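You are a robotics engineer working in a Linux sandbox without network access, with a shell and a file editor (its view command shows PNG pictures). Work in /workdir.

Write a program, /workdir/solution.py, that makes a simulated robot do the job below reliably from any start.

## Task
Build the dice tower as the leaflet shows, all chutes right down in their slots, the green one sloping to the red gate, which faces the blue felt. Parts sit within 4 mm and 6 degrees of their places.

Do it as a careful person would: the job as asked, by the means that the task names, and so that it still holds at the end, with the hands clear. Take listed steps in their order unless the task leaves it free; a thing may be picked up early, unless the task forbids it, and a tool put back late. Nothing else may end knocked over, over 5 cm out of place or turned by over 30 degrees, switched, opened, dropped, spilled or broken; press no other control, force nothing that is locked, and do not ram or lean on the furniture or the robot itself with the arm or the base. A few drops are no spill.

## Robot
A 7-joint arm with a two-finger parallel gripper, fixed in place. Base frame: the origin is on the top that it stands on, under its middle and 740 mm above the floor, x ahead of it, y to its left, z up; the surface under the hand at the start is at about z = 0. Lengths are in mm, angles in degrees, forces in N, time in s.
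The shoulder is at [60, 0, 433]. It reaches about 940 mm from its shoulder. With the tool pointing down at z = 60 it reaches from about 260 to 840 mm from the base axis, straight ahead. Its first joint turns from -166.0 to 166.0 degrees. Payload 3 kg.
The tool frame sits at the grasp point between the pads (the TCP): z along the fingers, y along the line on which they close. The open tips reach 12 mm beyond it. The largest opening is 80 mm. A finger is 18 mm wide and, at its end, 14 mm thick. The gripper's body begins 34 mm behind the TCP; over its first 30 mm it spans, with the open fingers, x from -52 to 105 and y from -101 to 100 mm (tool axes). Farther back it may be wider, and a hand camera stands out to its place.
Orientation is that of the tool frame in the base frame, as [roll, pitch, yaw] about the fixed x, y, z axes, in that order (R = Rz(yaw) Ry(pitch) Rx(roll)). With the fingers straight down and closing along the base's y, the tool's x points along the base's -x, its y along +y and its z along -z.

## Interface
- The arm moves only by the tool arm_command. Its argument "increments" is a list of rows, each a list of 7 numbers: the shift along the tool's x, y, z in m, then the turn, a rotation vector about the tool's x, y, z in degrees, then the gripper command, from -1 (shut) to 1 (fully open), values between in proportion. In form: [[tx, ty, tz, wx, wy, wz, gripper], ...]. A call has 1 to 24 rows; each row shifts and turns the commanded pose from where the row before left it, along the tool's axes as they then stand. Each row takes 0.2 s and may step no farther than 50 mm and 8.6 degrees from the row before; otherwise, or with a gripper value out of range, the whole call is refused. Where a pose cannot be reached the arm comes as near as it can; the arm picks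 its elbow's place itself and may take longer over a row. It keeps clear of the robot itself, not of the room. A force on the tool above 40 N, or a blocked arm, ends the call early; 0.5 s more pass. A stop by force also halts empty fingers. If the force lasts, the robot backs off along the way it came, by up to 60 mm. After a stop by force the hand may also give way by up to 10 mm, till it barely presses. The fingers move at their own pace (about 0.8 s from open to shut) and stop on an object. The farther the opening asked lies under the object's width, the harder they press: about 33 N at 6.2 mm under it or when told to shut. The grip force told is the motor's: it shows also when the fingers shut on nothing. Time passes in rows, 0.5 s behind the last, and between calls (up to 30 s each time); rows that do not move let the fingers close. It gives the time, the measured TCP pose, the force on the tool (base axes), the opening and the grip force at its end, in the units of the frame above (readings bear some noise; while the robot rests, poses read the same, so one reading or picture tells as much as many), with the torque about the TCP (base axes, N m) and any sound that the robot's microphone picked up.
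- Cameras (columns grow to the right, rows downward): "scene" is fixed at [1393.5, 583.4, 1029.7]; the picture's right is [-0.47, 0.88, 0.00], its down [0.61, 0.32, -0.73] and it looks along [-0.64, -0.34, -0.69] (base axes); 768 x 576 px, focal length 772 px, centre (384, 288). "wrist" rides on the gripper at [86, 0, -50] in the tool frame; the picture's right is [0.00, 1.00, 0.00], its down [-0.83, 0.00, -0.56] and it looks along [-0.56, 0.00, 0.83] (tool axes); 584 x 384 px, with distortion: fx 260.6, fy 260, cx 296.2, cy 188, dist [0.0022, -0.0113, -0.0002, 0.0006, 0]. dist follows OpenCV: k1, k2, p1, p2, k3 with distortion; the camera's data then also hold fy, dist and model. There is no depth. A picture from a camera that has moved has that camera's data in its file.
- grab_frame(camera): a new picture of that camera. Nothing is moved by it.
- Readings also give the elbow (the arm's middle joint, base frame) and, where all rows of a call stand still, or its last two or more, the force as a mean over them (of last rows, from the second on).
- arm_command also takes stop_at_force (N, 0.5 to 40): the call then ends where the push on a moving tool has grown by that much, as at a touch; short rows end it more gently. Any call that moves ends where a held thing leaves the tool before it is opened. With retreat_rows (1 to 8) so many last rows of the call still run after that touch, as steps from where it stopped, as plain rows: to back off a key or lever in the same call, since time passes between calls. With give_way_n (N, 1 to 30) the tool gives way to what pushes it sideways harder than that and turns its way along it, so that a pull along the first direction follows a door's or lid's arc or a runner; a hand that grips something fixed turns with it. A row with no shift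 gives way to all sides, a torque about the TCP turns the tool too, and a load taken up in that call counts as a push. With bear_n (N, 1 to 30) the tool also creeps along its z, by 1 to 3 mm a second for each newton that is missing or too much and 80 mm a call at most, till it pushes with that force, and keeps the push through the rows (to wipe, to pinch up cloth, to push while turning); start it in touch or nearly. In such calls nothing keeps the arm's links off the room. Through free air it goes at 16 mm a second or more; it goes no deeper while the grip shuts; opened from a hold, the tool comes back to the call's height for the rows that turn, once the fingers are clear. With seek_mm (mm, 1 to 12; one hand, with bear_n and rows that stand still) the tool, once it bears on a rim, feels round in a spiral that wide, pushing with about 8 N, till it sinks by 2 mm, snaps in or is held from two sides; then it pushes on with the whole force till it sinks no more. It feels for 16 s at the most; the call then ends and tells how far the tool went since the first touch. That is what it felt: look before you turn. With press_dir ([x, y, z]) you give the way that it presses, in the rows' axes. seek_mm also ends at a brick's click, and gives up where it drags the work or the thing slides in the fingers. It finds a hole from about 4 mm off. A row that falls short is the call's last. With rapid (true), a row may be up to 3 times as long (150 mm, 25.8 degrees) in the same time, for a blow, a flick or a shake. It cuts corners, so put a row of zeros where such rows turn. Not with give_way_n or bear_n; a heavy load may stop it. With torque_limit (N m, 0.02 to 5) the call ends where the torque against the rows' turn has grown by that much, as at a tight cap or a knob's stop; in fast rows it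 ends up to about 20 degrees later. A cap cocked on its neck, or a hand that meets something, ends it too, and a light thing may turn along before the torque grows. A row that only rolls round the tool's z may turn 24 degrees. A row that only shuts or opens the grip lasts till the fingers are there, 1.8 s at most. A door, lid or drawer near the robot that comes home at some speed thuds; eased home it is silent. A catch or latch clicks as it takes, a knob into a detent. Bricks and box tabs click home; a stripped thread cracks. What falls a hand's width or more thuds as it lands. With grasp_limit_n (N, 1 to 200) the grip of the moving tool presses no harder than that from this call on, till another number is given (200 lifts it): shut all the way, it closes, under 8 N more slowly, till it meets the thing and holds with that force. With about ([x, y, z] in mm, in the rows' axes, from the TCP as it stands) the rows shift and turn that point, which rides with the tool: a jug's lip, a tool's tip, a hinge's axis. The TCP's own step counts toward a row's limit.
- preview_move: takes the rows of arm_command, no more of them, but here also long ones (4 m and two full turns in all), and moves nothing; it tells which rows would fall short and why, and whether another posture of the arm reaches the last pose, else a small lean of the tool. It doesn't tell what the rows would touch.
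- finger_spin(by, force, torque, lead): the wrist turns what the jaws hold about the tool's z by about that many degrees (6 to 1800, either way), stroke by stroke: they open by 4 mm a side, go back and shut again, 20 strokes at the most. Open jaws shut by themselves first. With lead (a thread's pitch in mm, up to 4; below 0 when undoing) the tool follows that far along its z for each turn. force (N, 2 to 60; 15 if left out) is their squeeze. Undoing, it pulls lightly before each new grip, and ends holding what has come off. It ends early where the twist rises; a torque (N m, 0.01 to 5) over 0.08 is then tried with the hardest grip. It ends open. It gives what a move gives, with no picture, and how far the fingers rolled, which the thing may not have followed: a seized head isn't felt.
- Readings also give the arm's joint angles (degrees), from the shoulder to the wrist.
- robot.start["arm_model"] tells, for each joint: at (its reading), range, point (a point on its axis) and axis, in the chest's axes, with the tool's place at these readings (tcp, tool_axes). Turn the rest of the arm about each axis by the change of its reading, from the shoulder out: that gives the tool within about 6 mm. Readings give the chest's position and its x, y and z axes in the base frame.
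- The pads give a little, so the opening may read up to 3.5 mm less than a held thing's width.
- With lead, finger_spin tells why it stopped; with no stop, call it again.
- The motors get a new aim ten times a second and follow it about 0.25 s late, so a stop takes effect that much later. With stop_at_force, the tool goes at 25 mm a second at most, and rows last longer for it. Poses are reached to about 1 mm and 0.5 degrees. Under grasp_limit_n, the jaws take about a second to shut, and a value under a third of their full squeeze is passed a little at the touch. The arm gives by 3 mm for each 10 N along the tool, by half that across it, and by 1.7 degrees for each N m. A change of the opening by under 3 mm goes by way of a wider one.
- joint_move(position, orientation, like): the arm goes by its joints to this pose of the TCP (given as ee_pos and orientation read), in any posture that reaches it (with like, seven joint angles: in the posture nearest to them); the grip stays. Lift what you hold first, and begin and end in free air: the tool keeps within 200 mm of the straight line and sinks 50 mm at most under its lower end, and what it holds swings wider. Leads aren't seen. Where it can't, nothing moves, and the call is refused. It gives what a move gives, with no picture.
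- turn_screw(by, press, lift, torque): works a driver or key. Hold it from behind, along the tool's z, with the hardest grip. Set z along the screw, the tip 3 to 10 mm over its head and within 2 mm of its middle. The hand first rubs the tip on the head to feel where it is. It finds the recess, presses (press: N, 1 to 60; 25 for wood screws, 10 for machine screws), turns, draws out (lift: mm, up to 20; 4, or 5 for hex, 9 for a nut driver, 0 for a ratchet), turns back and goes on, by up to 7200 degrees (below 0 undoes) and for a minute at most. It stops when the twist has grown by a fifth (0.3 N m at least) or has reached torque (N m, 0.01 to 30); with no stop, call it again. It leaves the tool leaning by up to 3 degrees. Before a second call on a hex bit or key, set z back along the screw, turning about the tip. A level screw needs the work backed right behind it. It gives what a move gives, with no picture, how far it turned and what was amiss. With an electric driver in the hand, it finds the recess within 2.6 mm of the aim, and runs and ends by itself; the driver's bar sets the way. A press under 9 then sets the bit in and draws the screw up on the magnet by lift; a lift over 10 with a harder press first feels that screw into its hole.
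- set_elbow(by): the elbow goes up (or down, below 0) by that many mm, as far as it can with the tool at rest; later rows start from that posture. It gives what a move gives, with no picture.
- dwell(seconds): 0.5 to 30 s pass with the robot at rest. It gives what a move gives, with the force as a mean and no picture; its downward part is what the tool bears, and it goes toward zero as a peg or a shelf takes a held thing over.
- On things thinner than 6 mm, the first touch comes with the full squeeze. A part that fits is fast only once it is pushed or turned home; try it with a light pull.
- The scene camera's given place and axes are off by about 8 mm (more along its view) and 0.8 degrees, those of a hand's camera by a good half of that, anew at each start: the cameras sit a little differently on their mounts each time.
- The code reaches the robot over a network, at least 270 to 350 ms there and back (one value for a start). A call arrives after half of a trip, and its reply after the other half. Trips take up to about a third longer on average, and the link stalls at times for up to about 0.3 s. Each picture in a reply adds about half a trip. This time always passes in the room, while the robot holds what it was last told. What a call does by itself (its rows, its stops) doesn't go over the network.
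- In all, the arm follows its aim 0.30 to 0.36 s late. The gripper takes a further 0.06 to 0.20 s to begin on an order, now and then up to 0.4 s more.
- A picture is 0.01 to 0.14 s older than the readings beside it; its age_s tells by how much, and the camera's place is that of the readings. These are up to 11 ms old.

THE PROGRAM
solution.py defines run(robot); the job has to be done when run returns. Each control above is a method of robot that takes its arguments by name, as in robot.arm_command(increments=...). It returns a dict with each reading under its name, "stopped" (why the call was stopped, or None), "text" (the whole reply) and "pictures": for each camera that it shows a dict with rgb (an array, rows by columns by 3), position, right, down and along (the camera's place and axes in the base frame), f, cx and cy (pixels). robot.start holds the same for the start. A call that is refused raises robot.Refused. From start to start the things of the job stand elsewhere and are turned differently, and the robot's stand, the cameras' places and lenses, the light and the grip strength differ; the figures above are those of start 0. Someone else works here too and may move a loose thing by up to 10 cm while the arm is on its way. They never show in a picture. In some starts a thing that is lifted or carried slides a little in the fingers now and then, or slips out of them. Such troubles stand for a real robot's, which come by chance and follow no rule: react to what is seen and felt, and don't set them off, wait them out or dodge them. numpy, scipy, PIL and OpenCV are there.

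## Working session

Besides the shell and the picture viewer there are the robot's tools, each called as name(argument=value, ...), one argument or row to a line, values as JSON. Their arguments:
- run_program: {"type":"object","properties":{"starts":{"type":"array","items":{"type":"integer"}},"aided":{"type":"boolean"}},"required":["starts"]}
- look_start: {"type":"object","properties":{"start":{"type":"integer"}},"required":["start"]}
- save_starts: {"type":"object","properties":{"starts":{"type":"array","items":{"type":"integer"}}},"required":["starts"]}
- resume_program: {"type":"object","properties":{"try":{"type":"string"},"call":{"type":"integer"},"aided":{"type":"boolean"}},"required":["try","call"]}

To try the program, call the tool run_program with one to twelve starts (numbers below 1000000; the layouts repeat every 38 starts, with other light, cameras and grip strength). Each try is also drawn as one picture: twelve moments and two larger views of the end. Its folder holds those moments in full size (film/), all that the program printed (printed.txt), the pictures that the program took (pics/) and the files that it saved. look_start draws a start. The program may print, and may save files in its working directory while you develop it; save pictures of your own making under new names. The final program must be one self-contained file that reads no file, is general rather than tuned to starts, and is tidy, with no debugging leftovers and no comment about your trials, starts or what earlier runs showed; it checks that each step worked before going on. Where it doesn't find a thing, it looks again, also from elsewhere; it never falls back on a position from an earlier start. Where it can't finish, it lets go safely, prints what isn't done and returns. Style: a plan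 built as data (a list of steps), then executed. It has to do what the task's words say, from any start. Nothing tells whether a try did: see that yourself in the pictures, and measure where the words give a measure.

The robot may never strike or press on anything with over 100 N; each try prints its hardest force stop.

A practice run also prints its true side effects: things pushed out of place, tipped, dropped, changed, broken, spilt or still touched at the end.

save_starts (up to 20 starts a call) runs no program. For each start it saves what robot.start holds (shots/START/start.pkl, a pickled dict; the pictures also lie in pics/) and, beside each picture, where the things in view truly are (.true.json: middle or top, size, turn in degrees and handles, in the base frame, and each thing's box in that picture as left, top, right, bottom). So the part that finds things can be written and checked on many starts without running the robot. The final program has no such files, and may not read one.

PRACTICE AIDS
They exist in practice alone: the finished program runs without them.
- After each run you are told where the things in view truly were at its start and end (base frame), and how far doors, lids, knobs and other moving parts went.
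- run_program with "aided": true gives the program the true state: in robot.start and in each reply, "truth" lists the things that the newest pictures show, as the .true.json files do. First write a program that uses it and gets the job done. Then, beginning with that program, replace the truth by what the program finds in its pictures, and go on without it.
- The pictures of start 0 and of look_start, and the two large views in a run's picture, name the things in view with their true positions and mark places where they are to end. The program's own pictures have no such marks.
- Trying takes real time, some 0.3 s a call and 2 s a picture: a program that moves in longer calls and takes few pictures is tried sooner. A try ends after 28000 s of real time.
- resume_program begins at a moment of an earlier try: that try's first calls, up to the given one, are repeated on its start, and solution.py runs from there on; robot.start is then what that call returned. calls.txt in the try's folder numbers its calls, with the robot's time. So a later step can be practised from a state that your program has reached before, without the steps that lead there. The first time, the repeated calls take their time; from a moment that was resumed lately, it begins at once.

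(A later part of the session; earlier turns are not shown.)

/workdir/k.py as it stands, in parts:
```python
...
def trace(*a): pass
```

run_program(
  starts=[100,101,102,103,104,105,106,107,108,109,110,111],
  aided=true,
)

```text
start 100: the program ran to its end; ended at 1288 s after 522 calls; force stops 0; side effects: none; picture: runs/027_start100/film.png
truly, at the start (base frame, mm): tower base middle [564.0, 113.0, 14.0], turned 120.0 degrees; long chute middle [336.0, -7.0, 42.0], turned 50.0 degrees; short chute middle [390.0, -52.0, 29.0], turned 50.0 degrees; short chute middle [443.0, -97.0, 29.0], turned 50.0 degrees; slotted side wall middle [372.0, -182.0, 95.0], turned 50.0 degrees; slotted side wall middle [319.0, -136.0, 95.0], turned -130.0 degrees; blue end wall middle [726.0, 327.0, 95.0], turned 43.0 degrees; red gate wall middle [774.0, 276.0, 95.0], turned 43.0 degrees; tower crown middle [824.0, 373.0, 23.0], turned 73.0 degrees; tower chute tray middle [358.0, -98.0, 13.0], turned 50.0 degrees
truly, at the end (base frame, mm): tower base middle [564.0, 113.0, 14.0], turned 120.0 degrees; long chute middle [592.0, 65.0, 58.0], turned -150.0 degrees; short chute middle [587.0, 75.0, 114.0], turned 30.0 degrees; short chute middle [597.0, 56.0, 155.0], turned 30.0 degrees; slotted side wall middle [565.0, 51.0, 96.0], turned 120.0 degrees; slotted side wall middle [618.0, 81.0, 96.0], turned 120.0 degrees; blue end wall middle [607.0, 39.0, 96.0], turned 30.0 degrees; red gate wall middle [576.0, 92.0, 96.0], turned 30.0 degrees; tower crown middle [592.0, 65.0, 188.0], turned 30.0 degrees; tower chute tray middle [358.0, -97.0, 13.0], turned 50.0 degrees; dice tower leaflet middle [307.0, 333.0, 133.0], turned 54.0 degrees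; tower wall tray middle [770.0, 361.0, 13.0], turned 43.0 degrees
Trying to slide in the green chute: test drop.
Trying to slide in the middle chute: test drop.
Trying to slide in the middle chute: the fingers met something at the first yellow chute.
Trying to slide in the middle chute: the fingers met something at the first yellow chute.
Trying to slide in the middle chute: the fingers met something at the first yellow chute.
The dice tower is built.

start 101: the program ran to its end; ended at 809 s after 291 calls; force stops 0; side effects: none; picture: runs/027_start101/film.png
truly, at the start (base frame, mm): tower base middle [548.0, 292.0, 14.0], turned -91.0 degrees; long chute middle [737.0, 266.0, 42.0], turned -172.0 degrees; short chute middle [728.0, 335.0, 29.0], turned -172.0 degrees; short chute middle [718.0, 405.0, 29.0], turned -172.0 degrees; slotted side wall middle [827.0, 419.0, 95.0], turned -172.0 degrees; slotted side wall middle [837.0, 350.0, 95.0], turned 8.0 degrees; blue end wall middle [204.0, 339.0, 95.0], turned -167.0 degrees; red gate wall middle [189.0, 407.0, 95.0], turned -167.0 degrees; tower crown middle [73.0, 379.0, 23.0], turned 160.0 degrees; dice tower leaflet middle [446.0, 30.0, 133.0], turned -174.0 degrees
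truly, at the end (base frame, mm): tower base middle [549.0, 291.0, 14.0], turned -92.0 degrees; long chute middle [551.0, 347.0, 58.0], turned 178.0 degrees; short chute middle [804.0, 398.0, 29.0], turned 18.0 degrees; short chute middle [721.0, 409.0, 29.0], turned -173.0 degrees; slotted side wall middle [582.0, 345.0, 96.0], turned -92.0 degrees; slotted side wall middle [519.0, 347.0, 96.0], turned -92.0 degrees; blue end wall middle [204.0, 339.0, 95.0], turned -167.0 degrees; red gate wall middle [189.0, 407.0, 95.0], turned -167.0 degrees; tower crown middle [73.0, 379.0, 23.0], turned 160.0 degrees; tower chute tray middle [783.0, 351.0, 13.0], turned -173.0 degrees
Trying to slide in the middle chute: test drop.
Trying to slide in the middle chute: the arm was stopped (stopped in row 24: the held thing left the tool; the commanded pose is now the measured one).
Trying to slide in the middle chute: there is no grip on the first yellow chute as it lies.
Trying to slide in the middle chute: there is no grip on the first yellow chute as it lies.
Trying to slide in the middle chute: there is no grip on the first yellow chute as it lies.
Trying to slide in the middle chute: there is no grip on the first yellow chute as it lies.
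Trying to slide in the middle chute: there is no grip on the first yellow chute as it lies.
Not done: slide in the middle chute, slide in the top chute, stand the red gate wall, stand the blue wall, put on the crown.

start 102: the program ran to its end; ended at 1276 s after 488 calls; force stops 0; side effects: none; picture: runs/027_start102/film.png
truly, at the start (base frame, mm): tower base middle [487.0, 158.0, 14.0], turned -95.0 degrees; long chute middle [293.0, 23.0, 42.0], turned 53.0 degrees; short chute middle [349.0, -19.0, 29.0], turned 53.0 degrees; short chute middle [405.0, -61.0, 29.0], turned 53.0 degrees; slotted side wall middle [340.0, -149.0, 95.0], turned 53.0 degrees; slotted side wall middle [284.0, -107.0, 95.0], turned -127.0 degrees; blue end wall middle [714.0, 323.0, 95.0], turned 38.0 degrees; red gate wall middle [757.0, 267.0, 95.0], turned 38.0 degrees; tower crown middle [764.0, 443.0, 23.0], turned -110.0 degrees; tower chute tray middle [320.0, -66.0, 13.0], turned 53.0 degrees
truly, at the end (base frame, mm): tower base middle [487.0, 157.0, 14.0], turned -96.0 degrees; long chute middle [492.0, 213.0, 58.0], turned -6.0 degrees; short chute middle [490.0, 201.0, 114.0], turned -6.0 degrees; short chute middle [492.0, 222.0, 155.0], turned 174.0 degrees; slotted side wall middle [523.0, 208.0, 96.0], turned -96.0 degrees; slotted side wall middle [461.0, 214.0, 96.0], turned -96.0 degrees; blue end wall middle [495.0, 242.0, 96.0], turned -6.0 degrees; red gate wall middle [489.0, 181.0, 96.0], turned -6.0 degrees; tower crown middle [561.0, 334.0, 23.0], turned 71.0 degrees; dice tower leaflet middle [338.0, 365.0, 133.0], turned 43.0 degrees; tower wall tray middle [761.0, 352.0, 13.0], turned 38.0 degrees
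Trying to slide in the green chute: test drop.
Trying to slide in the green chute: the green chute has moved.
Trying to put on the crown: test drop.
Trying to put on the crown: there is no grip on the crown as it lies.
Trying to put on the crown: there is no grip on the crown as it lies.
Trying to put on the crown: there is no grip on the crown as it lies.
Trying to put on the crown: there is no grip on the crown as it lies.
Trying to put on the crown: there is no grip on the crown as it lies.
Trying to put on the crown: there is no grip on the crown as it lies.
Not done: put on the crown.

start 103: the program ran to its end; ended at 1060 s after 466 calls; force stops 0; side effects: none; picture: runs/027_start103/film.png
truly, at the start (base frame, mm): tower base middle [550.0, 402.0, 14.0], turned -91.0 degrees; long chute middle [776.0, 237.0, 42.0], turned -155.0 degrees; short chute middle [747.0, 300.0, 29.0], turned -155.0 degrees; short chute middle [718.0, 364.0, 29.0], turned -155.0 degrees; slotted side wall middle [818.0, 410.0, 95.0], turned -155.0 degrees; slotted side wall middle [847.0, 346.0, 95.0], turned 25.0 degrees; blue end wall middle [234.0, 342.0, 95.0], turned -161.0 degrees; red gate wall middle [211.0, 408.0, 95.0], turned -161.0 degrees; tower crown middle [87.0, 362.0, 23.0], turned -161.0 degrees; tower wall tray middle [180.0, 329.0, 13.0], turned -161.0 degrees; dice tower leaflet middle [440.0, 11.0, 133.0], turned 175.0 degrees
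truly, at the end (base frame, mm): tower base middle [549.0, 401.0, 14.0], turned -65.0 degrees; long chute middle [526.0, 452.0, 58.0], turned -155.0 degrees; short chute middle [531.0, 442.0, 114.0], turned -155.0 degrees; short chute middle [521.0, 461.0, 155.0], turned -155.0 degrees; slotted side wall middle [554.0, 464.0, 96.0], turned -65.0 degrees; slotted side wall middle [498.0, 438.0, 96.0], turned -65.0 degrees; blue end wall middle [513.0, 479.0, 96.0], turned -155.0 degrees; red gate wall middle [539.0, 423.0, 96.0], turned -155.0 degrees; tower crown middle [527.0, 451.0, 188.0], turned 115.0 degrees; tower chute tray middle [795.0, 328.0, 13.0], turned -155.0 degrees; tower wall tray middle [180.0, 329.0, 13.0], turned -161.0 degrees
Trying to stand the second side wall: test drop.
Trying to stand the blue wall: test drop.
The dice tower is built.

start 104: the program ran to its end; ended at 1371 s after 529 calls; force stops 0; side effects: none; picture: runs/027_start104/film.png
truly, at the start (base frame, mm): tower base middle [148.0, 514.0, 14.0], turned -68.0 degrees; long chute middle [191.0, 275.0, 42.0], turned 91.0 degrees; short chute middle [261.0, 276.0, 29.0], turned 91.0 degrees; short chute middle [331.0, 277.0, 29.0], turned 91.0 degrees; slotted side wall middle [333.0, 167.0, 95.0], turned 91.0 degrees; slotted side wall middle [263.0, 166.0, 95.0], turned -89.0 degrees; blue end wall middle [246.0, 777.0, 95.0], turned 87.0 degrees; red gate wall middle [316.0, 773.0, 95.0], turned 87.0 degrees; tower crown middle [340.0, 503.0, 15.0], turned 31.0 degrees; dice tower leaflet middle [-88.0, 515.0, 133.0], turned 87.0 degrees; tower chute tray middle [267.0, 221.0, 13.0], turned 91.0 degrees; tower wall tray middle [254.0,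 832.0, 13.0], turned 87.0 degrees
truly, at the end (base frame, mm): tower base middle [146.0, 513.0, 14.0], turned -56.0 degrees; long chute middle [115.0, 560.0, 58.0], turned 34.0 degrees; short chute middle [122.0, 550.0, 114.0], turned 34.0 degrees; short chute middle [111.0, 569.0, 155.0], turned -146.0 degrees; slotted side wall middle [142.0, 577.0, 96.0], turned -56.0 degrees; slotted side wall middle [90.0, 542.0, 96.0], turned -57.0 degrees; blue end wall middle [69.0, 608.0, 30.0], turned -25.0 degrees; red gate wall middle [132.0, 533.0, 96.0], turned 34.0 degrees; tower crown middle [340.0, 503.0, 15.0], turned 31.0 degrees; dice tower leaflet middle [-88.0, 515.0, 133.0], turned 87.0 degrees; tower wall tray middle [253.0, 832.0, 13.0], turned 86.0 degrees
Trying to slide in the top chute: test drop.
Trying to stand the blue wall: test drop.
Trying to stand the blue wall: there is no grip on the blue wall as it lies.
Trying to stand the blue wall: there is no grip on the blue wall as it lies.
Trying to stand the blue wall: there is no grip on the blue wall as it lies.
Trying to stand the blue wall: there is no grip on the blue wall as it lies.
Trying to stand the blue wall: there is no grip on the blue wall as it lies.
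Trying to stand the blue wall: there is no grip on the blue wall as it lies.
Not done: stand the blue wall, put on the crown.

start 105: the program ran to its end; ended at 782 s after 285 calls; force stops 0; side effects: none; picture: runs/027_start105/film.png
truly, at the start (base frame, mm): tower base middle [533.0, 64.0, 14.0], turned -112.0 degrees; long chute middle [308.0, -65.0, 42.0], turned 38.0 degrees; short chute middle [351.0, -120.0, 29.0], turned 38.0 degrees; short chute middle [394.0, -175.0, 29.0], turned 38.0 degrees; slotted side wall middle [307.0, -243.0, 95.0], turned 38.0 degrees; slotted side wall middle [264.0, -188.0, 95.0], turned -142.0 degrees; blue end wall middle [721.0, 291.0, 95.0], turned 36.0 degrees; red gate wall middle [762.0, 234.0, 95.0], turned 36.0 degrees; tower crown middle [773.0, 396.0, 23.0], turned 177.0 degrees; dice tower leaflet middle [325.0, 306.0, 133.0], turned 36.0 degrees
truly, at the end (base frame, mm): tower base middle [534.0, 64.0, 14.0], turned -112.0 degrees; long chute middle [554.0, 116.0, 58.0], turned -22.0 degrees; short chute middle [550.0, 105.0, 114.0], turned -22.0 degrees; short chute middle [534.0, 15.0, 11.0], turned -119.0 degrees; slotted side wall middle [583.0, 103.0, 96.0], turned -112.0 degrees; slotted side wall middle [526.0, 127.0, 96.0], turned -112.0 degrees; blue end wall middle [721.0, 291.0, 95.0], turned 36.0 degrees; red gate wall middle [762.0, 234.0, 95.0], turned 36.0 degrees; tower crown middle [773.0, 396.0, 23.0], turned 177.0 degrees; dice tower leaflet middle [325.0, 306.0, 133.0], turned 36.0 degrees; tower chute tray middle [311.0, -158.0, 13.0], turned 38.0 degrees; tower wall tray middle [769.0, 319.0, 13.0], turned 36.0 degrees
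Trying to slide in the top chute: test drop.
Trying to slide in the top chute: there is no grip on the second yellow chute as it lies.
Trying to slide in the top chute: there is no grip on the second yellow chute as it lies.
Trying to slide in the top chute: there is no grip on the second yellow chute as it lies.
Trying to slide in the top chute: there is no grip on the second yellow chute as it lies.
Trying to slide in the top chute: there is no grip on the second yellow chute as it lies.
Trying to slide in the top chute: there is no grip on the second yellow chute as it lies.
Not done: slide in the top chute, stand the red gate wall, stand the blue wall, put on the crown.

start 106: the program ran to its end; ended at 1173 s after 495 calls; force stops 0; side effects: none; picture: runs/027_start106/film.png
truly, at the start (base frame, mm): tower base middle [464.0, 426.0, 14.0], turned 1.0 degrees; long chute middle [750.0, 241.0, 42.0], turned -174.0 degrees; short chute middle [742.0, 310.0, 29.0], turned -174.0 degrees; short chute middle [735.0, 380.0, 29.0], turned -174.0 degrees; slotted side wall middle [844.0, 392.0, 95.0], turned -174.0 degrees; slotted side wall middle [852.0, 323.0, 95.0], turned 6.0 degrees; blue end wall middle [228.0, 320.0, 95.0], turned 177.0 degrees; red gate wall middle [232.0, 390.0, 95.0], turned 177.0 degrees; tower crown middle [115.0, 352.0, 23.0], turned -171.0 degrees; tower wall tray middle [173.0, 328.0, 13.0], turned 177.0 degrees
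truly, at the end (base frame, mm): tower base middle [465.0, 426.0, 14.0], turned -38.0 degrees; long chute middle [421.0, 461.0, 58.0], turned -128.0 degrees; short chute middle [430.0, 453.0, 114.0], turned -128.0 degrees; short chute middle [413.0, 466.0, 155.0], turned -128.0 degrees; slotted side wall middle [440.0, 484.0, 96.0], turned -38.0 degrees; slotted side wall middle [403.0, 435.0, 96.0], turned -38.0 degrees; blue end wall middle [397.0, 479.0, 96.0], turned -128.0 degrees; red gate wall middle [446.0, 441.0, 96.0], turned -128.0 degrees; tower crown middle [422.0, 460.0, 188.0], turned 142.0 degrees; tower wall tray middle [173.0, 328.0, 13.0], turned 177.0 degrees; tower chute tray middle [796.0, 321.0, 13.0], turned -173.0 degrees
Trying to stand the second side wall: test drop.
Trying to slide in the top chute: test drop.
The dice tower is built.

start 107: the program ran to its end; ended at 501 s after 171 calls; force stops 0; side effects: none; picture: runs/027_start107/film.png
truly, at the start (base frame, mm): tower base middle [481.0, 261.0, 14.0], turned -122.0 degrees; long chute middle [694.0, 199.0, 42.0], turned -173.0 degrees; short chute middle [685.0, 269.0, 29.0], turned -173.0 degrees; short chute middle [677.0, 338.0, 29.0], turned -173.0 degrees; slotted side wall middle [786.0, 352.0, 95.0], turned -173.0 degrees; slotted side wall middle [795.0, 283.0, 95.0], turned 7.0 degrees; blue end wall middle [129.0, 268.0, 95.0], turned 169.0 degrees; red gate wall middle [143.0, 336.0, 95.0], turned 169.0 degrees; tower crown middle [21.0, 314.0, 23.0], turned -179.0 degrees; tower chute tray middle [739.0, 281.0, 13.0], turned -173.0 degrees; dice tower leaflet middle [432.0, -39.0, 133.0], turned 178.0 degrees
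truly, at the end (base frame, mm): tower base middle [481.0, 261.0, 14.0], turned -109.0 degrees; long chute middle [694.0, 199.0, 42.0], turned -173.0 degrees; short chute middle [686.0, 269.0, 29.0], turned -173.0 degrees; short chute middle [676.0, 339.0, 29.0], turned -173.0 degrees; slotted side wall middle [528.0, 304.0, 96.0], turned -109.0 degrees; slotted side wall middle [743.0, 373.0, 26.0], turned -139.0 degrees; blue end wall middle [129.0, 268.0, 95.0], turned 169.0 degrees; red gate wall middle [143.0, 336.0, 95.0], turned 169.0 degrees; tower crown middle [21.0, 314.0, 23.0], turned -179.0 degrees; tower chute tray middle [739.0, 281.0, 13.0], turned -173.0 degrees
Trying to stand the second side wall: test drop.
Trying to stand the second side wall: there is no grip on the second side wall as it lies.
Trying to stand the second side wall: there is no grip on the second side wall as it lies.
Trying to stand the second side wall: there is no grip on the second side wall as it lies.
Trying to stand the second side wall: there is no grip on the second side wall as it lies.
Trying to stand the second side wall: there is no grip on the second side wall as it lies.
Trying to stand the second side wall: there is no grip on the second side wall as it lies.
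Not done: stand the second side wall, keep the base to hand, slide in the green chute, slide in the middle chute, slide in the top chute, stand the red gate wall, stand the blue wall, put on the crown.

start 108: the program crashed; ended at 1554 s after 643 calls; force stops 0; side effects: none; picture: runs/027_start108/film.png
truly, at the start (base frame, mm): tower base middle [566.0, 137.0, 14.0], turned -52.0 degrees; long chute middle [344.0, -1.0, 42.0], turned 40.0 degrees; short chute middle [389.0, -55.0, 29.0], turned 40.0 degrees; short chute middle [434.0, -109.0, 29.0], turned 40.0 degrees; slotted side wall middle [349.0, -179.0, 95.0], turned 40.0 degrees; slotted side wall middle [304.0, -125.0, 95.0], turned -140.0 degrees; blue end wall middle [717.0, 322.0, 95.0], turned 58.0 degrees; red gate wall middle [776.0, 285.0, 95.0], turned 58.0 degrees; tower crown middle [780.0, 436.0, 23.0], turned 147.0 degrees; dice tower leaflet middle [318.0, 367.0, 133.0], turned 42.0 degrees; tower chute tray middle [350.0, -94.0, 13.0], turned 40.0 degrees
truly, at the end (base frame, mm): tower base middle [566.0, 137.0, 14.0], turned -52.0 degrees; long chute middle [531.0, 181.0, 58.0], turned -142.0 degrees; short chute middle [539.0, 171.0, 114.0], turned 38.0 degrees; short chute middle [526.0, 188.0, 155.0], turned -142.0 degrees; slotted side wall middle [557.0, 199.0, 96.0], turned -52.0 degrees; slotted side wall middle [508.0, 161.0, 96.0], turned -52.0 degrees; blue end wall middle [513.0, 204.0, 96.0], turned 38.0 degrees; red gate wall middle [551.0, 156.0, 96.0], turned 38.0 degrees; tower crown middle [726.0, 211.0, 25.0], turned -15.0 degrees; dice tower leaflet middle [318.0, 367.0, 133.0], turned 42.0 degrees; tower chute tray middle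 [349.0, -92.0, 13.0], turned 39.0 degrees
ing to stand the red gate wall: test drop.
Trying to stand the blue wall: the arm was stopped (stopped in row 1: the held thing left the tool; the commanded pose is now the measured one).
Trying to stand the blue wall: there is no grip on the blue wall as it lies.
Trying to put on the crown: test drop.
Trying to put on the crown: cannot find the crown.
Trying to put on the crown: cannot find the crown.
Traceback (most recent call last):
  File "solution.py", line 2233, in run
    _run0(_Count(robot))
    ~~~~~^^^^^^^^^^^^^^^
  File "solution.py", line 2121, in run
    if not carry_out(builder, step):
           ~~~~~~~~~^^^^^^^^^^^^^^^
  File "solution.py", line 2111, in carry_out
    step.action(builder, *step.arguments)
    ~~~~~~~~~~~^^^^^^^^^^^^^^^^^^^^^^^^^^
  File "solution.py", line 2203, in action
    try: return step.action(B, *a)
                ~~~~~~~~~~~^^^^^^^
  File "solution.py", line 2042, in install
    self.rescue(part)
    ~~~~~~~~~~~^^^^^^
  File "solution.py", line 1790, in rescue
    pictures = self.seek(part, self.astray[part.name])
  File "solution.py", line 1377, in seek
    if not pictures and self.seek_in(part, WIDE_VIEWS, around * [1, 1, 0], 320):
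                        ~~~~~~~~~~~~^^^^^^^^^^^^^^^^^^^^^^^^^^^^^^^^^^^^^^^^^^^
  File "solution.py", line 1340, in seek_in
    pictures.append(self.look(around, outward(around, *turns), elevations, distances))
                    ~~~~~~~~~^^^^^^^^^^^^^^^^^^^^^^^^^^^^^^^^^^^^^^^^^^^^^^^^^^^^^^^^
  File "solution.py", line 1210, in look
    self.go(posture)
    ~~~~~~~^^^^^^^^^
  File "solution.py", line 2230, in _go
    _go0(B, q)
    ~~~~^^^^^^
  File "solution.py", line 1183, in go
    self.hand.hop(posture)
    ~~~~~~~~~~~~~^^^^^^^^^
  File "solution.py", line 1037, in hop
    reply = self.order("joint_move", position=pose[:3, 3].tolist(), orientation=angles.tolist(),
  File "solution.py", line 984, in order
    return getattr(self.robot, control)(**arguments)
           ~~~~~~~~~~~~~~~~~~~~~~~~~~~~^^^^^^^^^^^^^
  File "solution.py", line 2145, in g
    if _time.time() - _S['t0'] > 2700: raise RuntimeError('dev time limit')
                                       ^^^^^^^^^^^^^^^^^^^^^^^^^^^^^^^^^^^^
RuntimeError: dev time limit

start 109: the program ran to its end; ended at 1133 s after 490 calls; force stops 0; side effects: none; picture: runs/027_start109/film.png
truly, at the start (base frame, mm): tower base middle [467.0, 178.0, 14.0], turned -149.0 degrees; long chute middle [315.0, 39.0, 42.0], turned 43.0 degrees; short chute middle [363.0, -12.0, 29.0], turned 43.0 degrees; short chute middle [410.0, -63.0, 29.0], turned 43.0 degrees; slotted side wall middle [330.0, -138.0, 95.0], turned 43.0 degrees; slotted side wall middle [282.0, -87.0, 95.0], turned -137.0 degrees; blue end wall middle [752.0, 368.0, 95.0], turned 36.0 degrees; red gate wall middle [792.0, 311.0, 95.0], turned 36.0 degrees; tower crown middle [766.0, 463.0, 23.0], turned -41.0 degrees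; dice tower leaflet middle [372.0, 410.0, 133.0], turned 45.0 degrees
truly, at the end (base frame, mm): tower base middle [468.0, 178.0, 14.0], turned -123.0 degrees; long chute middle [498.0, 225.0, 58.0], turned 147.0 degrees; short chute middle [493.0, 215.0, 114.0], turned -33.0 degrees; short chute middle [503.0, 233.0, 155.0], turned 147.0 degrees; slotted side wall middle [524.0, 207.0, 96.0], turned -123.0 degrees; slotted side wall middle [472.0, 241.0, 96.0], turned -123.0 degrees; blue end wall middle [514.0, 250.0, 96.0], turned -33.0 degrees; red gate wall middle [481.0, 198.0, 96.0], turned -33.0 degrees; tower crown middle [498.0, 224.0, 188.0], turned -33.0 degrees; dice tower leaflet middle [372.0, 410.0, 133.0], turned 45.0 degrees; tower chute tray middle [328.0, -56.0, 13.0], turned 43.0 degrees
Trying to slide in the green chute: test drop.
Trying to put on the crown: test drop.
The dice tower is built.

start 110: the program ran to its end; ended at 992 s after 449 calls; force stops 0; side effects: none; picture: runs/027_start110/film.png
truly, at the start (base frame, mm): tower base middle [466.0, 388.0, 14.0], turned 147.0 degrees; long chute middle [756.0, 232.0, 42.0], turned -164.0 degrees; short chute middle [738.0, 299.0, 29.0], turned -164.0 degrees; short chute middle [719.0, 367.0, 29.0], turned -164.0 degrees; slotted side wall middle [825.0, 397.0, 95.0], turned -164.0 degrees; slotted side wall middle [844.0, 329.0, 95.0], turned 16.0 degrees; blue end wall middle [227.0, 339.0, 95.0], turned -170.0 degrees; red gate wall middle [215.0, 408.0, 95.0], turned -170.0 degrees; tower crown middle [109.0, 344.0, 23.0], turned -158.0 degrees; dice tower leaflet middle [498.0, 10.0, 133.0], turned -169.0 degrees
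truly, at the end (base frame, mm): tower base middle [466.0, 388.0, 14.0], turned 147.0 degrees; short chute middle [504.0, 364.0, 114.0], turned -123.0 degrees; short chute middle [522.0, 353.0, 155.0], turned -123.0 degrees; slotted side wall middle [496.0, 332.0, 96.0], turned 147.0 degrees; slotted side wall middle [529.0, 384.0, 96.0], turned 147.0 degrees; blue end wall middle [538.0, 341.0, 96.0], turned -123.0 degrees; red gate wall middle [487.0, 375.0, 96.0], turned -123.0 degrees; tower crown middle [513.0, 358.0, 188.0], turned 147.0 degrees; tower chute tray middle [789.0, 318.0, 13.0], turned -164.0 degrees; dice tower leaflet middle [498.0, 10.0, 133.0], turned -169.0 degrees; tower wall tray middle [172.0, 335.0, 13.0], turned -170.0 degrees
Trying to stand the first side wall: test drop.
Trying to slide in the top chute: test drop.
The dice tower is built.

start 111: the program ran to its end; ended at 948 s after 386 calls; force stops 0; side effects: none; picture: runs/027_start111/film.png
truly, at the start (base frame, mm): tower base middle [279.0, 421.0, 14.0], turned 90.0 degrees; long chute middle [263.0, 165.0, 42.0], turned 101.0 degrees; short chute middle [332.0, 178.0, 29.0], turned 101.0 degrees; short chute middle [401.0, 191.0, 29.0], turned 101.0 degrees; slotted side wall middle [421.0, 83.0, 95.0], turned 101.0 degrees; slotted side wall middle [353.0, 70.0, 95.0], turned -79.0 degrees; blue end wall middle [346.0, 704.0, 95.0], turned 99.0 degrees; red gate wall middle [415.0, 715.0, 95.0], turned 99.0 degrees; tower crown middle [330.0, 793.0, 23.0], turned -86.0 degrees; tower chute tray middle [347.0, 125.0, 13.0], turned 101.0 degrees
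truly, at the end (base frame, mm): tower base middle [279.0, 421.0, 14.0], turned 90.0 degrees; long chute middle [279.0, 365.0, 58.0], turned 0.0 degrees; short chute middle [279.0, 377.0, 114.0], turned -180.0 degrees; short chute middle [279.0, 356.0, 155.0], turned 0.0 degrees; slotted side wall middle [248.0, 366.0, 96.0], turned 90.0 degrees; slotted side wall middle [310.0, 367.0, 96.0], turned 90.0 degrees; blue end wall middle [279.0, 335.0, 96.0], turned 0.0 degrees; red gate wall middle [279.0, 397.0, 96.0], turned -180.0 degrees; tower crown middle [397.0, 818.0, 23.0], turned -73.0 degrees; tower wall tray middle [342.0, 759.0, 13.0], turned 99.0 degrees; dice tower leaflet middle [12.0, 458.0, 133.0], turned 95.0 degrees
Trying to stand the first side wall: test drop.
Trying to put on the crown: the crown has moved.
Trying to put on the crown: the crown does not stand ready.
Trying to put on the crown: there is no grip on the crown as it lies.
Trying to put on the crown: there is no grip on the crown as it lies.
Trying to put on the crown: there is no grip on the crown as it lies.
Trying to put on the crown: there is no grip on the crown as it lies.
Trying to put on the crown: there is no grip on the crown as it lies.
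Not done: put on the crown.
```

```bash
cd /workdir; cat sim_a.txt sim_b.txt | grep -c . ; grep '!!' sim_a.txt sim_b.txt; cat > rep2.py <<'E'
"""rescue report"""
import sys,glob,re
for d in sorted(glob.glob(f'/workdir/runs/{sys.argv[1]}*'),key=lambda d:int(re.findall(r'start(\d+)',d)[0])):
    s=int(re.findall(r'start(\d+)',d)[0]); out=[]; on=False; feels=0
    for l in open(d+'/trace.txt'):
        l=l.rstrip(); w=l.split(); c=w[0]
        if '====' in l:
            if on and w[3]!=step: on=False; out.append('DONE')
            step=w[3]
        if 'TESTDROP' in l or 'left the tool' in l and 'STOP' in l: on=True; out.append(f'\n   {c} step {step} '+' '.join(w[2:6]))
        if not on: 
            if 'TROUBLE' in l: out.append('\n   other '+l[:90])
            continue
        if '] feel' in l: feels+=1; continue
        if feels>1: out.append(f'feels{feels}')
        feels=0
        if w[1]=='seek': out.append('s'+re.findall(r'\d\.\d\d',l)[0])
        elif w[1]=='inspect': out.append('I'+re.sub(r' +',' ',l.split('inspect ')[1]))
        elif w[1]=='grip': out.append('-' if 'None' in l else 'G'+l.split(']')[2].split('[')[0].strip().replace(' ','/'))
        elif w[1]=='closed': out.append('c'+w[2])
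        elif w[1]=='touched': out.append('touch')
        elif w[1]=='put': out.append('TOWER' if w[3]=='True' else 'RACK' if float(w[4]) else 'UP' if abs(float(w[-1][:-1] or w[-2]))>.9 else 'LYING')
        elif 'TROUBLE' in l and 'test drop' not in l: out.append(c+'!'+l.split("('")[-1][:50])
    print(s,f'(L{s%38})',' '.join(out),'\n   =>',open(d+'/printed.txt').read().strip().split('\n')[-1][:60])
E
python3 rep2.py 027 | cut -c1-900
```

```text
38
100 (L24) 
   [125] step 6 TESTDROP green chute [616.38 s1.00 s1.00 I0.73 [602.16 -48.93 0.84] [ 0.01 -1. 0.01] - - G74.00/0.39 touch c72.70 LYING s1.00 I0.76 [529.16 295.23 2.16] [-0. -1. 0.] - G74.00/0.24 c73.00 UP G5/0.51 c4.60 DONE 
   [255] step 7 TESTDROP first yellow chute s0.80 s0.88 I0.69 [329.24 64.58 16.55] [-0.03 1. 0.01] G74.00/0.20 [278]!the fingers met something at the first yellow chut s0.88 I0.69 [329.05 64.4 16.33] [ 0.01 -1. -0.01] G74.00/0.04 [296]!the fingers met something at the first yellow chut s0.88 I0.71 [329.1 64.54 16.38] [-0.02 1. -0. ] G74.00/-0.09 [314]!the fingers met something at the first yellow chut s0.88 I0.70 [328.99 64.66 16.57] [-0.02 1. 0.01] G74.00/-0.13 c73.00 UP G5/0.52 c4.50 DONE 
   => The dice tower is built.
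101 (L25) 
   [162] step 7 TESTDROP first yellow chute s0.86 s0.95 I0.70 [682.41 276.11 19.71] [-0.19 0.98 0.01] - - G41.90/0.45 c40.30 LYING s1.00 I0.73 [420.7 295.14 2.34] [ 0.02 1. -0.01] G74.00/-0.02 touch c73.00 
   [232] step 7 arm_command stopped in row [232]!the arm was stopped (stopped in row 24: the held t s0.94 s0.94 I0.69 [804.65 399.09 28.37] [ 0. 1. -0.01] - - - [248]!there is no grip on the first yellow chute as it l s0.91 I0.70 [804.69 399.38 28.48] [ 0. 1. -0.] - - - [258]!there is no grip on the first yellow chute as it l s0.91 I0.68 [804.34 399.34 28.66] [-0. -1. 0.] - - - [268]!there is no grip on the first yellow chute as it l s0.91 I0.70 [804.94 399.04 28.26] [-0. -1. -0.01] - - - [278]!there is no grip on the first yellow chute as it l s0.91 I0.68 [804.65 399.18 28.62] [-0. -1. -0.01] - - - [288]!there is no grip on the first yellow chute as it l 
   => Not done: slide in the middle chute, slide in the top chute,
102 (L26) 
   [120] step 6 TESTDROP green chute [347.96 s0.93 s1.00 I0.80 [377.04 102.77 2.3 ] [-0.01 1. -0.01] - - G68.90/0.33 touch c66.70 LYING s1.00 I0.82 [363.3 156.47 1.6 ] [ 0.02 1. -0.02] - - G68.90/0.44 [175]!the green chute has moved') s1.00 I0.88 [373.82 184.74 1.34] [-0.01 -1. -0.02] - G74.00/0.10 touch c72.60 UP G5/0.50 c4.30 DONE 
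   [406] step 11 TESTDROP crown [480.93 229.71 s0.85 s0.81 I0.63 [562.7 334.37 22.79] [ 0.11 0.08 -0.99] - - - [424]!there is no grip on the crown as it lies') s0.76 I0.65 [562.77 334.15 22.93] [ 0.12 0.08 -0.99] - - - [436]!there is no grip on the crown as it lies') s0.77 I0.65 [562.73 334.22 22.98] [-0.08 0.12 -0.99] - - - [448]!there is no grip on the crown as it lies') s0.76 I0.63 [562.77 334.21 22.82] [ 0.08 -0.12 -0.99] - - - [461]!there is no grip on the crown as it lies') s0.76 I0.64 [562.85 334.28 22.82] [-0.08 0.12 -0.99] - - - [473]!there is no grip on the crown as it lies') s0.76 I0.64 [562.8 334.13 22.98] [ 0.12 0.08 -0.99] - - - [486]!there is no grip on the crown as it lies') 
   => Not done: put on the crown.
103 (L27) 
   [99] step 4 TESTDROP second side wall s0.99 s0.99 I0.77 [476.55 302.41 19.3 ] [-0.02 0.98 -0.19] - G56.00/0.34 c54.80 LYING s0.96 I0.84 [479.61 237.43 2.31] [0. 1. 0.] - G56.00/0.35 c54.90 RACK G5/0.54 c4.50 DONE 
   [362] step 10 TESTDROP blue wall [459.37 s0.99 s0.99 I0.76 [372.67 389.98 9.61] [ 0.05 -1. 0.07] - G66.00/0.47 touch c65.10 RACK G5/0.46 c4.40 DONE 
   => The dice tower is built.
104 (L28) 
   [221] step 8 TESTDROP second yellow chute s1.00 s0.96 I0.78 [ 89.05 703.04 2.15] [0. 1. 0.] - - G74.00/0.39 c72.90 LYING s0.95 I0.77 [305.99 626.51 1.92] [ 0.02 1. -0.01] G74.00/0.25 touch c73.30 RACK G5/0.43 c4.50 DONE 
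   [391] step 10 TESTDROP blue wall [131.64 s0.84 s0.88 I0.84 [ 69.2 607.93 30.19] [-0.69 -0.72 0.07] - - - [410]!there is no grip on the blue wall as it lies') s0.77 I0.45 [ 49.82 581.26 84.66] [0.18 0.09 0.98] s0.80 s0.85 I0.79 [ 68.91 608.94 29.96] [-0.69 -0.72 0.07] - - - [439]!there is no grip on the blue wall as it lies') s0.91 I0.78 [ 68.28 607.74 30.35] [-0.7 -0.71 0.08] - - - [451]!there is no grip on the blue wall as it lies') s0.78 I0.32 [ 54.52 595.36 94.06] [-0.27 0.24 -0.93] s0.80 s0.88 I0.82 [ 68.89 608.07 29.96] [-0.69 -0.72 0.08] - - - [483]!there is no grip on the blue wall as it lies') s0.80 I0.34 [ 17.14 558.48 96.42] [ 0.14 0.19 -0.97] s0.84 s0.84 I0.84 [ 69.01 608.08 29.66] [0.69 0.72 0.07] - - - [515]!there is no grip on the blue wall as it lies') s0.92 I0.76 [ 68.67 607.94 31.07] [0.7 0.71 0.08] - - - [527]!there is no grip on the blue wall as it lies') 
   => Not done: stand the blue wall, put on the crown.
105 (L29) 
   [199] step 8 TESTDROP second yellow chute s0.74 s0.96 I0.88 [533.31 14.09 10.78] [ 0. -1. -0.02] - - - [218]!there is no grip on the second yellow chute as it  s0.98 I0.88 [533.29 14.24 10.57] [ 0. -1. -0.02] - - - [231]!there is no grip on the second yellow chute as it  s0.98 I0.88 [533.44 14.34 10.84] [-0.01 -1. -0.01] - - - [244]!there is no grip on the second yellow chute as it  s0.98 I0.89 [533.6 14.24 10.4 ] [-0.01 -1. -0.01] - - - [257]!there is no grip on the second yellow chute as it  s0.97 I0.88 [533.3 14.29 10.89] [ 0.01 1. -0.02] - - - [270]!there is no grip on the second yellow chute as it  s0.98 I0.89 [533.45 14.12 10.73] [ 0.01 1. -0.01] - - - [283]!there is no grip on the second yellow chute as it  
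   => Not done: slide in the top chute, stand the red gate wall, s
106 (L30) 
   [102] step 4 TESTDROP second side wall s0.92 s0.93 I0.67 [667.54 428.08 16.81] [-0. -1. 0.] - G56.00/0.36 c55.10 RACK G5/0.53 c4.90 DONE 
   [280] step 8 TESTDROP second yellow chute s0.98 s0.92 I0.60 [664.81 497.76 2.27] [-0.02 1. -0.01] - - G41.90/0.34 touch c40.10 LYING s0.97 I0.72 [477.66 278.28 2.19] [ 0. -1. -0.02] G74.00/0.22 touch c72.90 RACK G5/0.47 c4.90 DONE 
   => The dice tower is built.
107 (L31) 
   [103] step 4 TESTDROP second side wall s0.96 s0.96 I0.83 [741.59 373.33 26.06] [ 0.14 -0.97 0.2 ] - - - [119]!there is no grip on the second side wall as it lie s0.95 I0.82 [741.86 373.37 25.6 ] [ 0.13 -0.97 0.2 ] - - - [129]!there is no grip on the second side wall as it lie s0.95 I0.81 [741.83 373.51 25.67] [ 0.14 -0.97 0.2 ] - - - [139]!there is no grip on the second side wall as it lie s0.95 I0.82 [741.74 373.5 25.64] [ 0.14 -0.97 0.2 ] - - - [149]!there is no grip on the second side wall as it lie s0.95 I0.83 [741.78 373.68 25.86] [ 0.14 -0.97 0.2 ] - - - [159]!there is no grip on the second side wall as it lie s0.95 I0.83 [741.51 373.55 25.75] [ 0.14 -0.97 0.2 ] - - - [169]!there is no grip on the second side wall as it lie 
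   => Not done: stand the second side wall, keep the base to hand,Traceback (most recent call last):
  File "/workdir/rep2.py", line 17, in <module>
    if w[1]=='seek': out.append('s'+re.findall(r'\d\.\d\d',l)[0])
       ~^^^
IndexError: list index out of range
```

```bash
cd /workdir && ls && wc -l src/* && cat dev.py && cat ed.py
```

```text
ba.py
ba2.py
ba3.py
cal1.py
cal2.py
col.py
cr.py
dev.py
dev_tail.py
drop_tail.py
dset.py
e1.py
e1.txt
e10.py
e11.py
e12.py
e13.py
e2.py
e2.txt
e3.py
e4.py
e5.py
e6.py
e7.py
e8.py
e9.py
ease.py
ease2.py
ease3.py
ed.py
exp1.py
fallen.pkl
fit0.py
he13.npy
he24.npy
held.pkl
held_set.py
k.py
layouts.pkl
lib0.py
mk.sh
mont.py
o1.txt
old
pics
reach.py
rep.py
rep2.py
rs_real.txt
rsim.py
runs
shots
show.py
sim.py
sim_a.txt
sim_b.txt
solution.py
src
src_v1
src_v2
src_v3
src_v4
src_v5
src_v6
st.py
start0
t1.py
t2.py
t3.py
t4.py
t5.py
t6.py
t7.py
t8.py
t9.py
t_slide.py
t_spot.py
tab.py
top.py
top2.py
util.py
v
wf.py
   101 src/a_geom.py
   119 src/b_kin.py
   154 src/c_plan.py
   164 src/d_kit.py
   410 src/e_vision.py
    99 src/f_hand.py
   335 src/g_room.py
   134 src/h_grips.py
   287 src/i_handle.py
   277 src/j_build.py
    45 src/k_plan.py
  2125 total
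"""dev.py [last step] [run folder, step to resume]"""
import sys,glob,base64,pickle,os
src=''.join(open(f).read() for f in sorted(glob.glob('/workdir/src/[a-z]_*.py')))
open('/workdir/k.py','w').write(src+'\ndef trace(*a): pass\n')
last=int(sys.argv[1]) if len(sys.argv)>1 else 99
tail=open('/workdir/dev_tail.py').read()+f'\n_LAST={last}\n'
if len(sys.argv)>3:
    d=glob.glob(f'/workdir/runs/{sys.argv[2]}*')[0]; raw=open(f'{d}/ck{sys.argv[3]}.pkl','rb').read()
    if len(sys.argv)>4:
        import re
        ck=pickle.loads(raw); x=pickle.load(open(f'{d}/p{int(sys.argv[4]):03d}.pkl','rb'))
        ck['calls']=int(re.search(r'\[(\d+)\] pic %s '%sys.argv[4],open(d+'/trace.txt').read())[1]); ck['pics']=int(sys.argv[4]); ck['aim']=x['pose']; ck['jaws']=-1. if x['opening']<13 else x['opening']/40-1
        for n,(pose,held) in x['things'].items():
            if held: ck['d'].setdefault('slots',{})[n]=ck['things'][n]['pose']; ck['d']['racked'].discard(n)
            ck['things'][n].update(pose=pose,held=held)
        if 'CALL' in os.environ: ck['calls']=int(os.environ['CALL']); ck['aim']=None
        raw=pickle.dumps(ck)
    tail+=f'_RESUME=pickle.loads(base64.b64decode({base64.b64encode(raw)!r}))\n'
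    if int(d.split('/')[-1][:3])<=15 and int(sys.argv[3])>=5: tail+='_OFF=1\n'
    print('resume',d,'call',pickle.loads(raw)['calls'])
else: tail+='_RESUME=None\n'
tail+=f'_DROP={os.environ.get("DROP",0)}\n'
open('/workdir/solution.py','w').write(src+tail)
compile(src+tail,'s','exec')
def sub(f,a,b):
    import glob; f=glob.glob(f'/workdir/src/{f}_*.py')[0]
    s=open(f).read(); assert s.count(a)==1,(f,a,s.count(a)); open(f,'w').write(s.replace(a,b))
def btw(f,a,b,new):
    import glob; f=glob.glob(f'/workdir/src/{f}_*.py')[0]
    s=open(f).read(); assert s.count(a)==1,(f,a,s.count(a)); i=s.index(a); j=s.index(b,i) if b else len(s); open(f,'w').write(s[:i]+new+s[j:])
```

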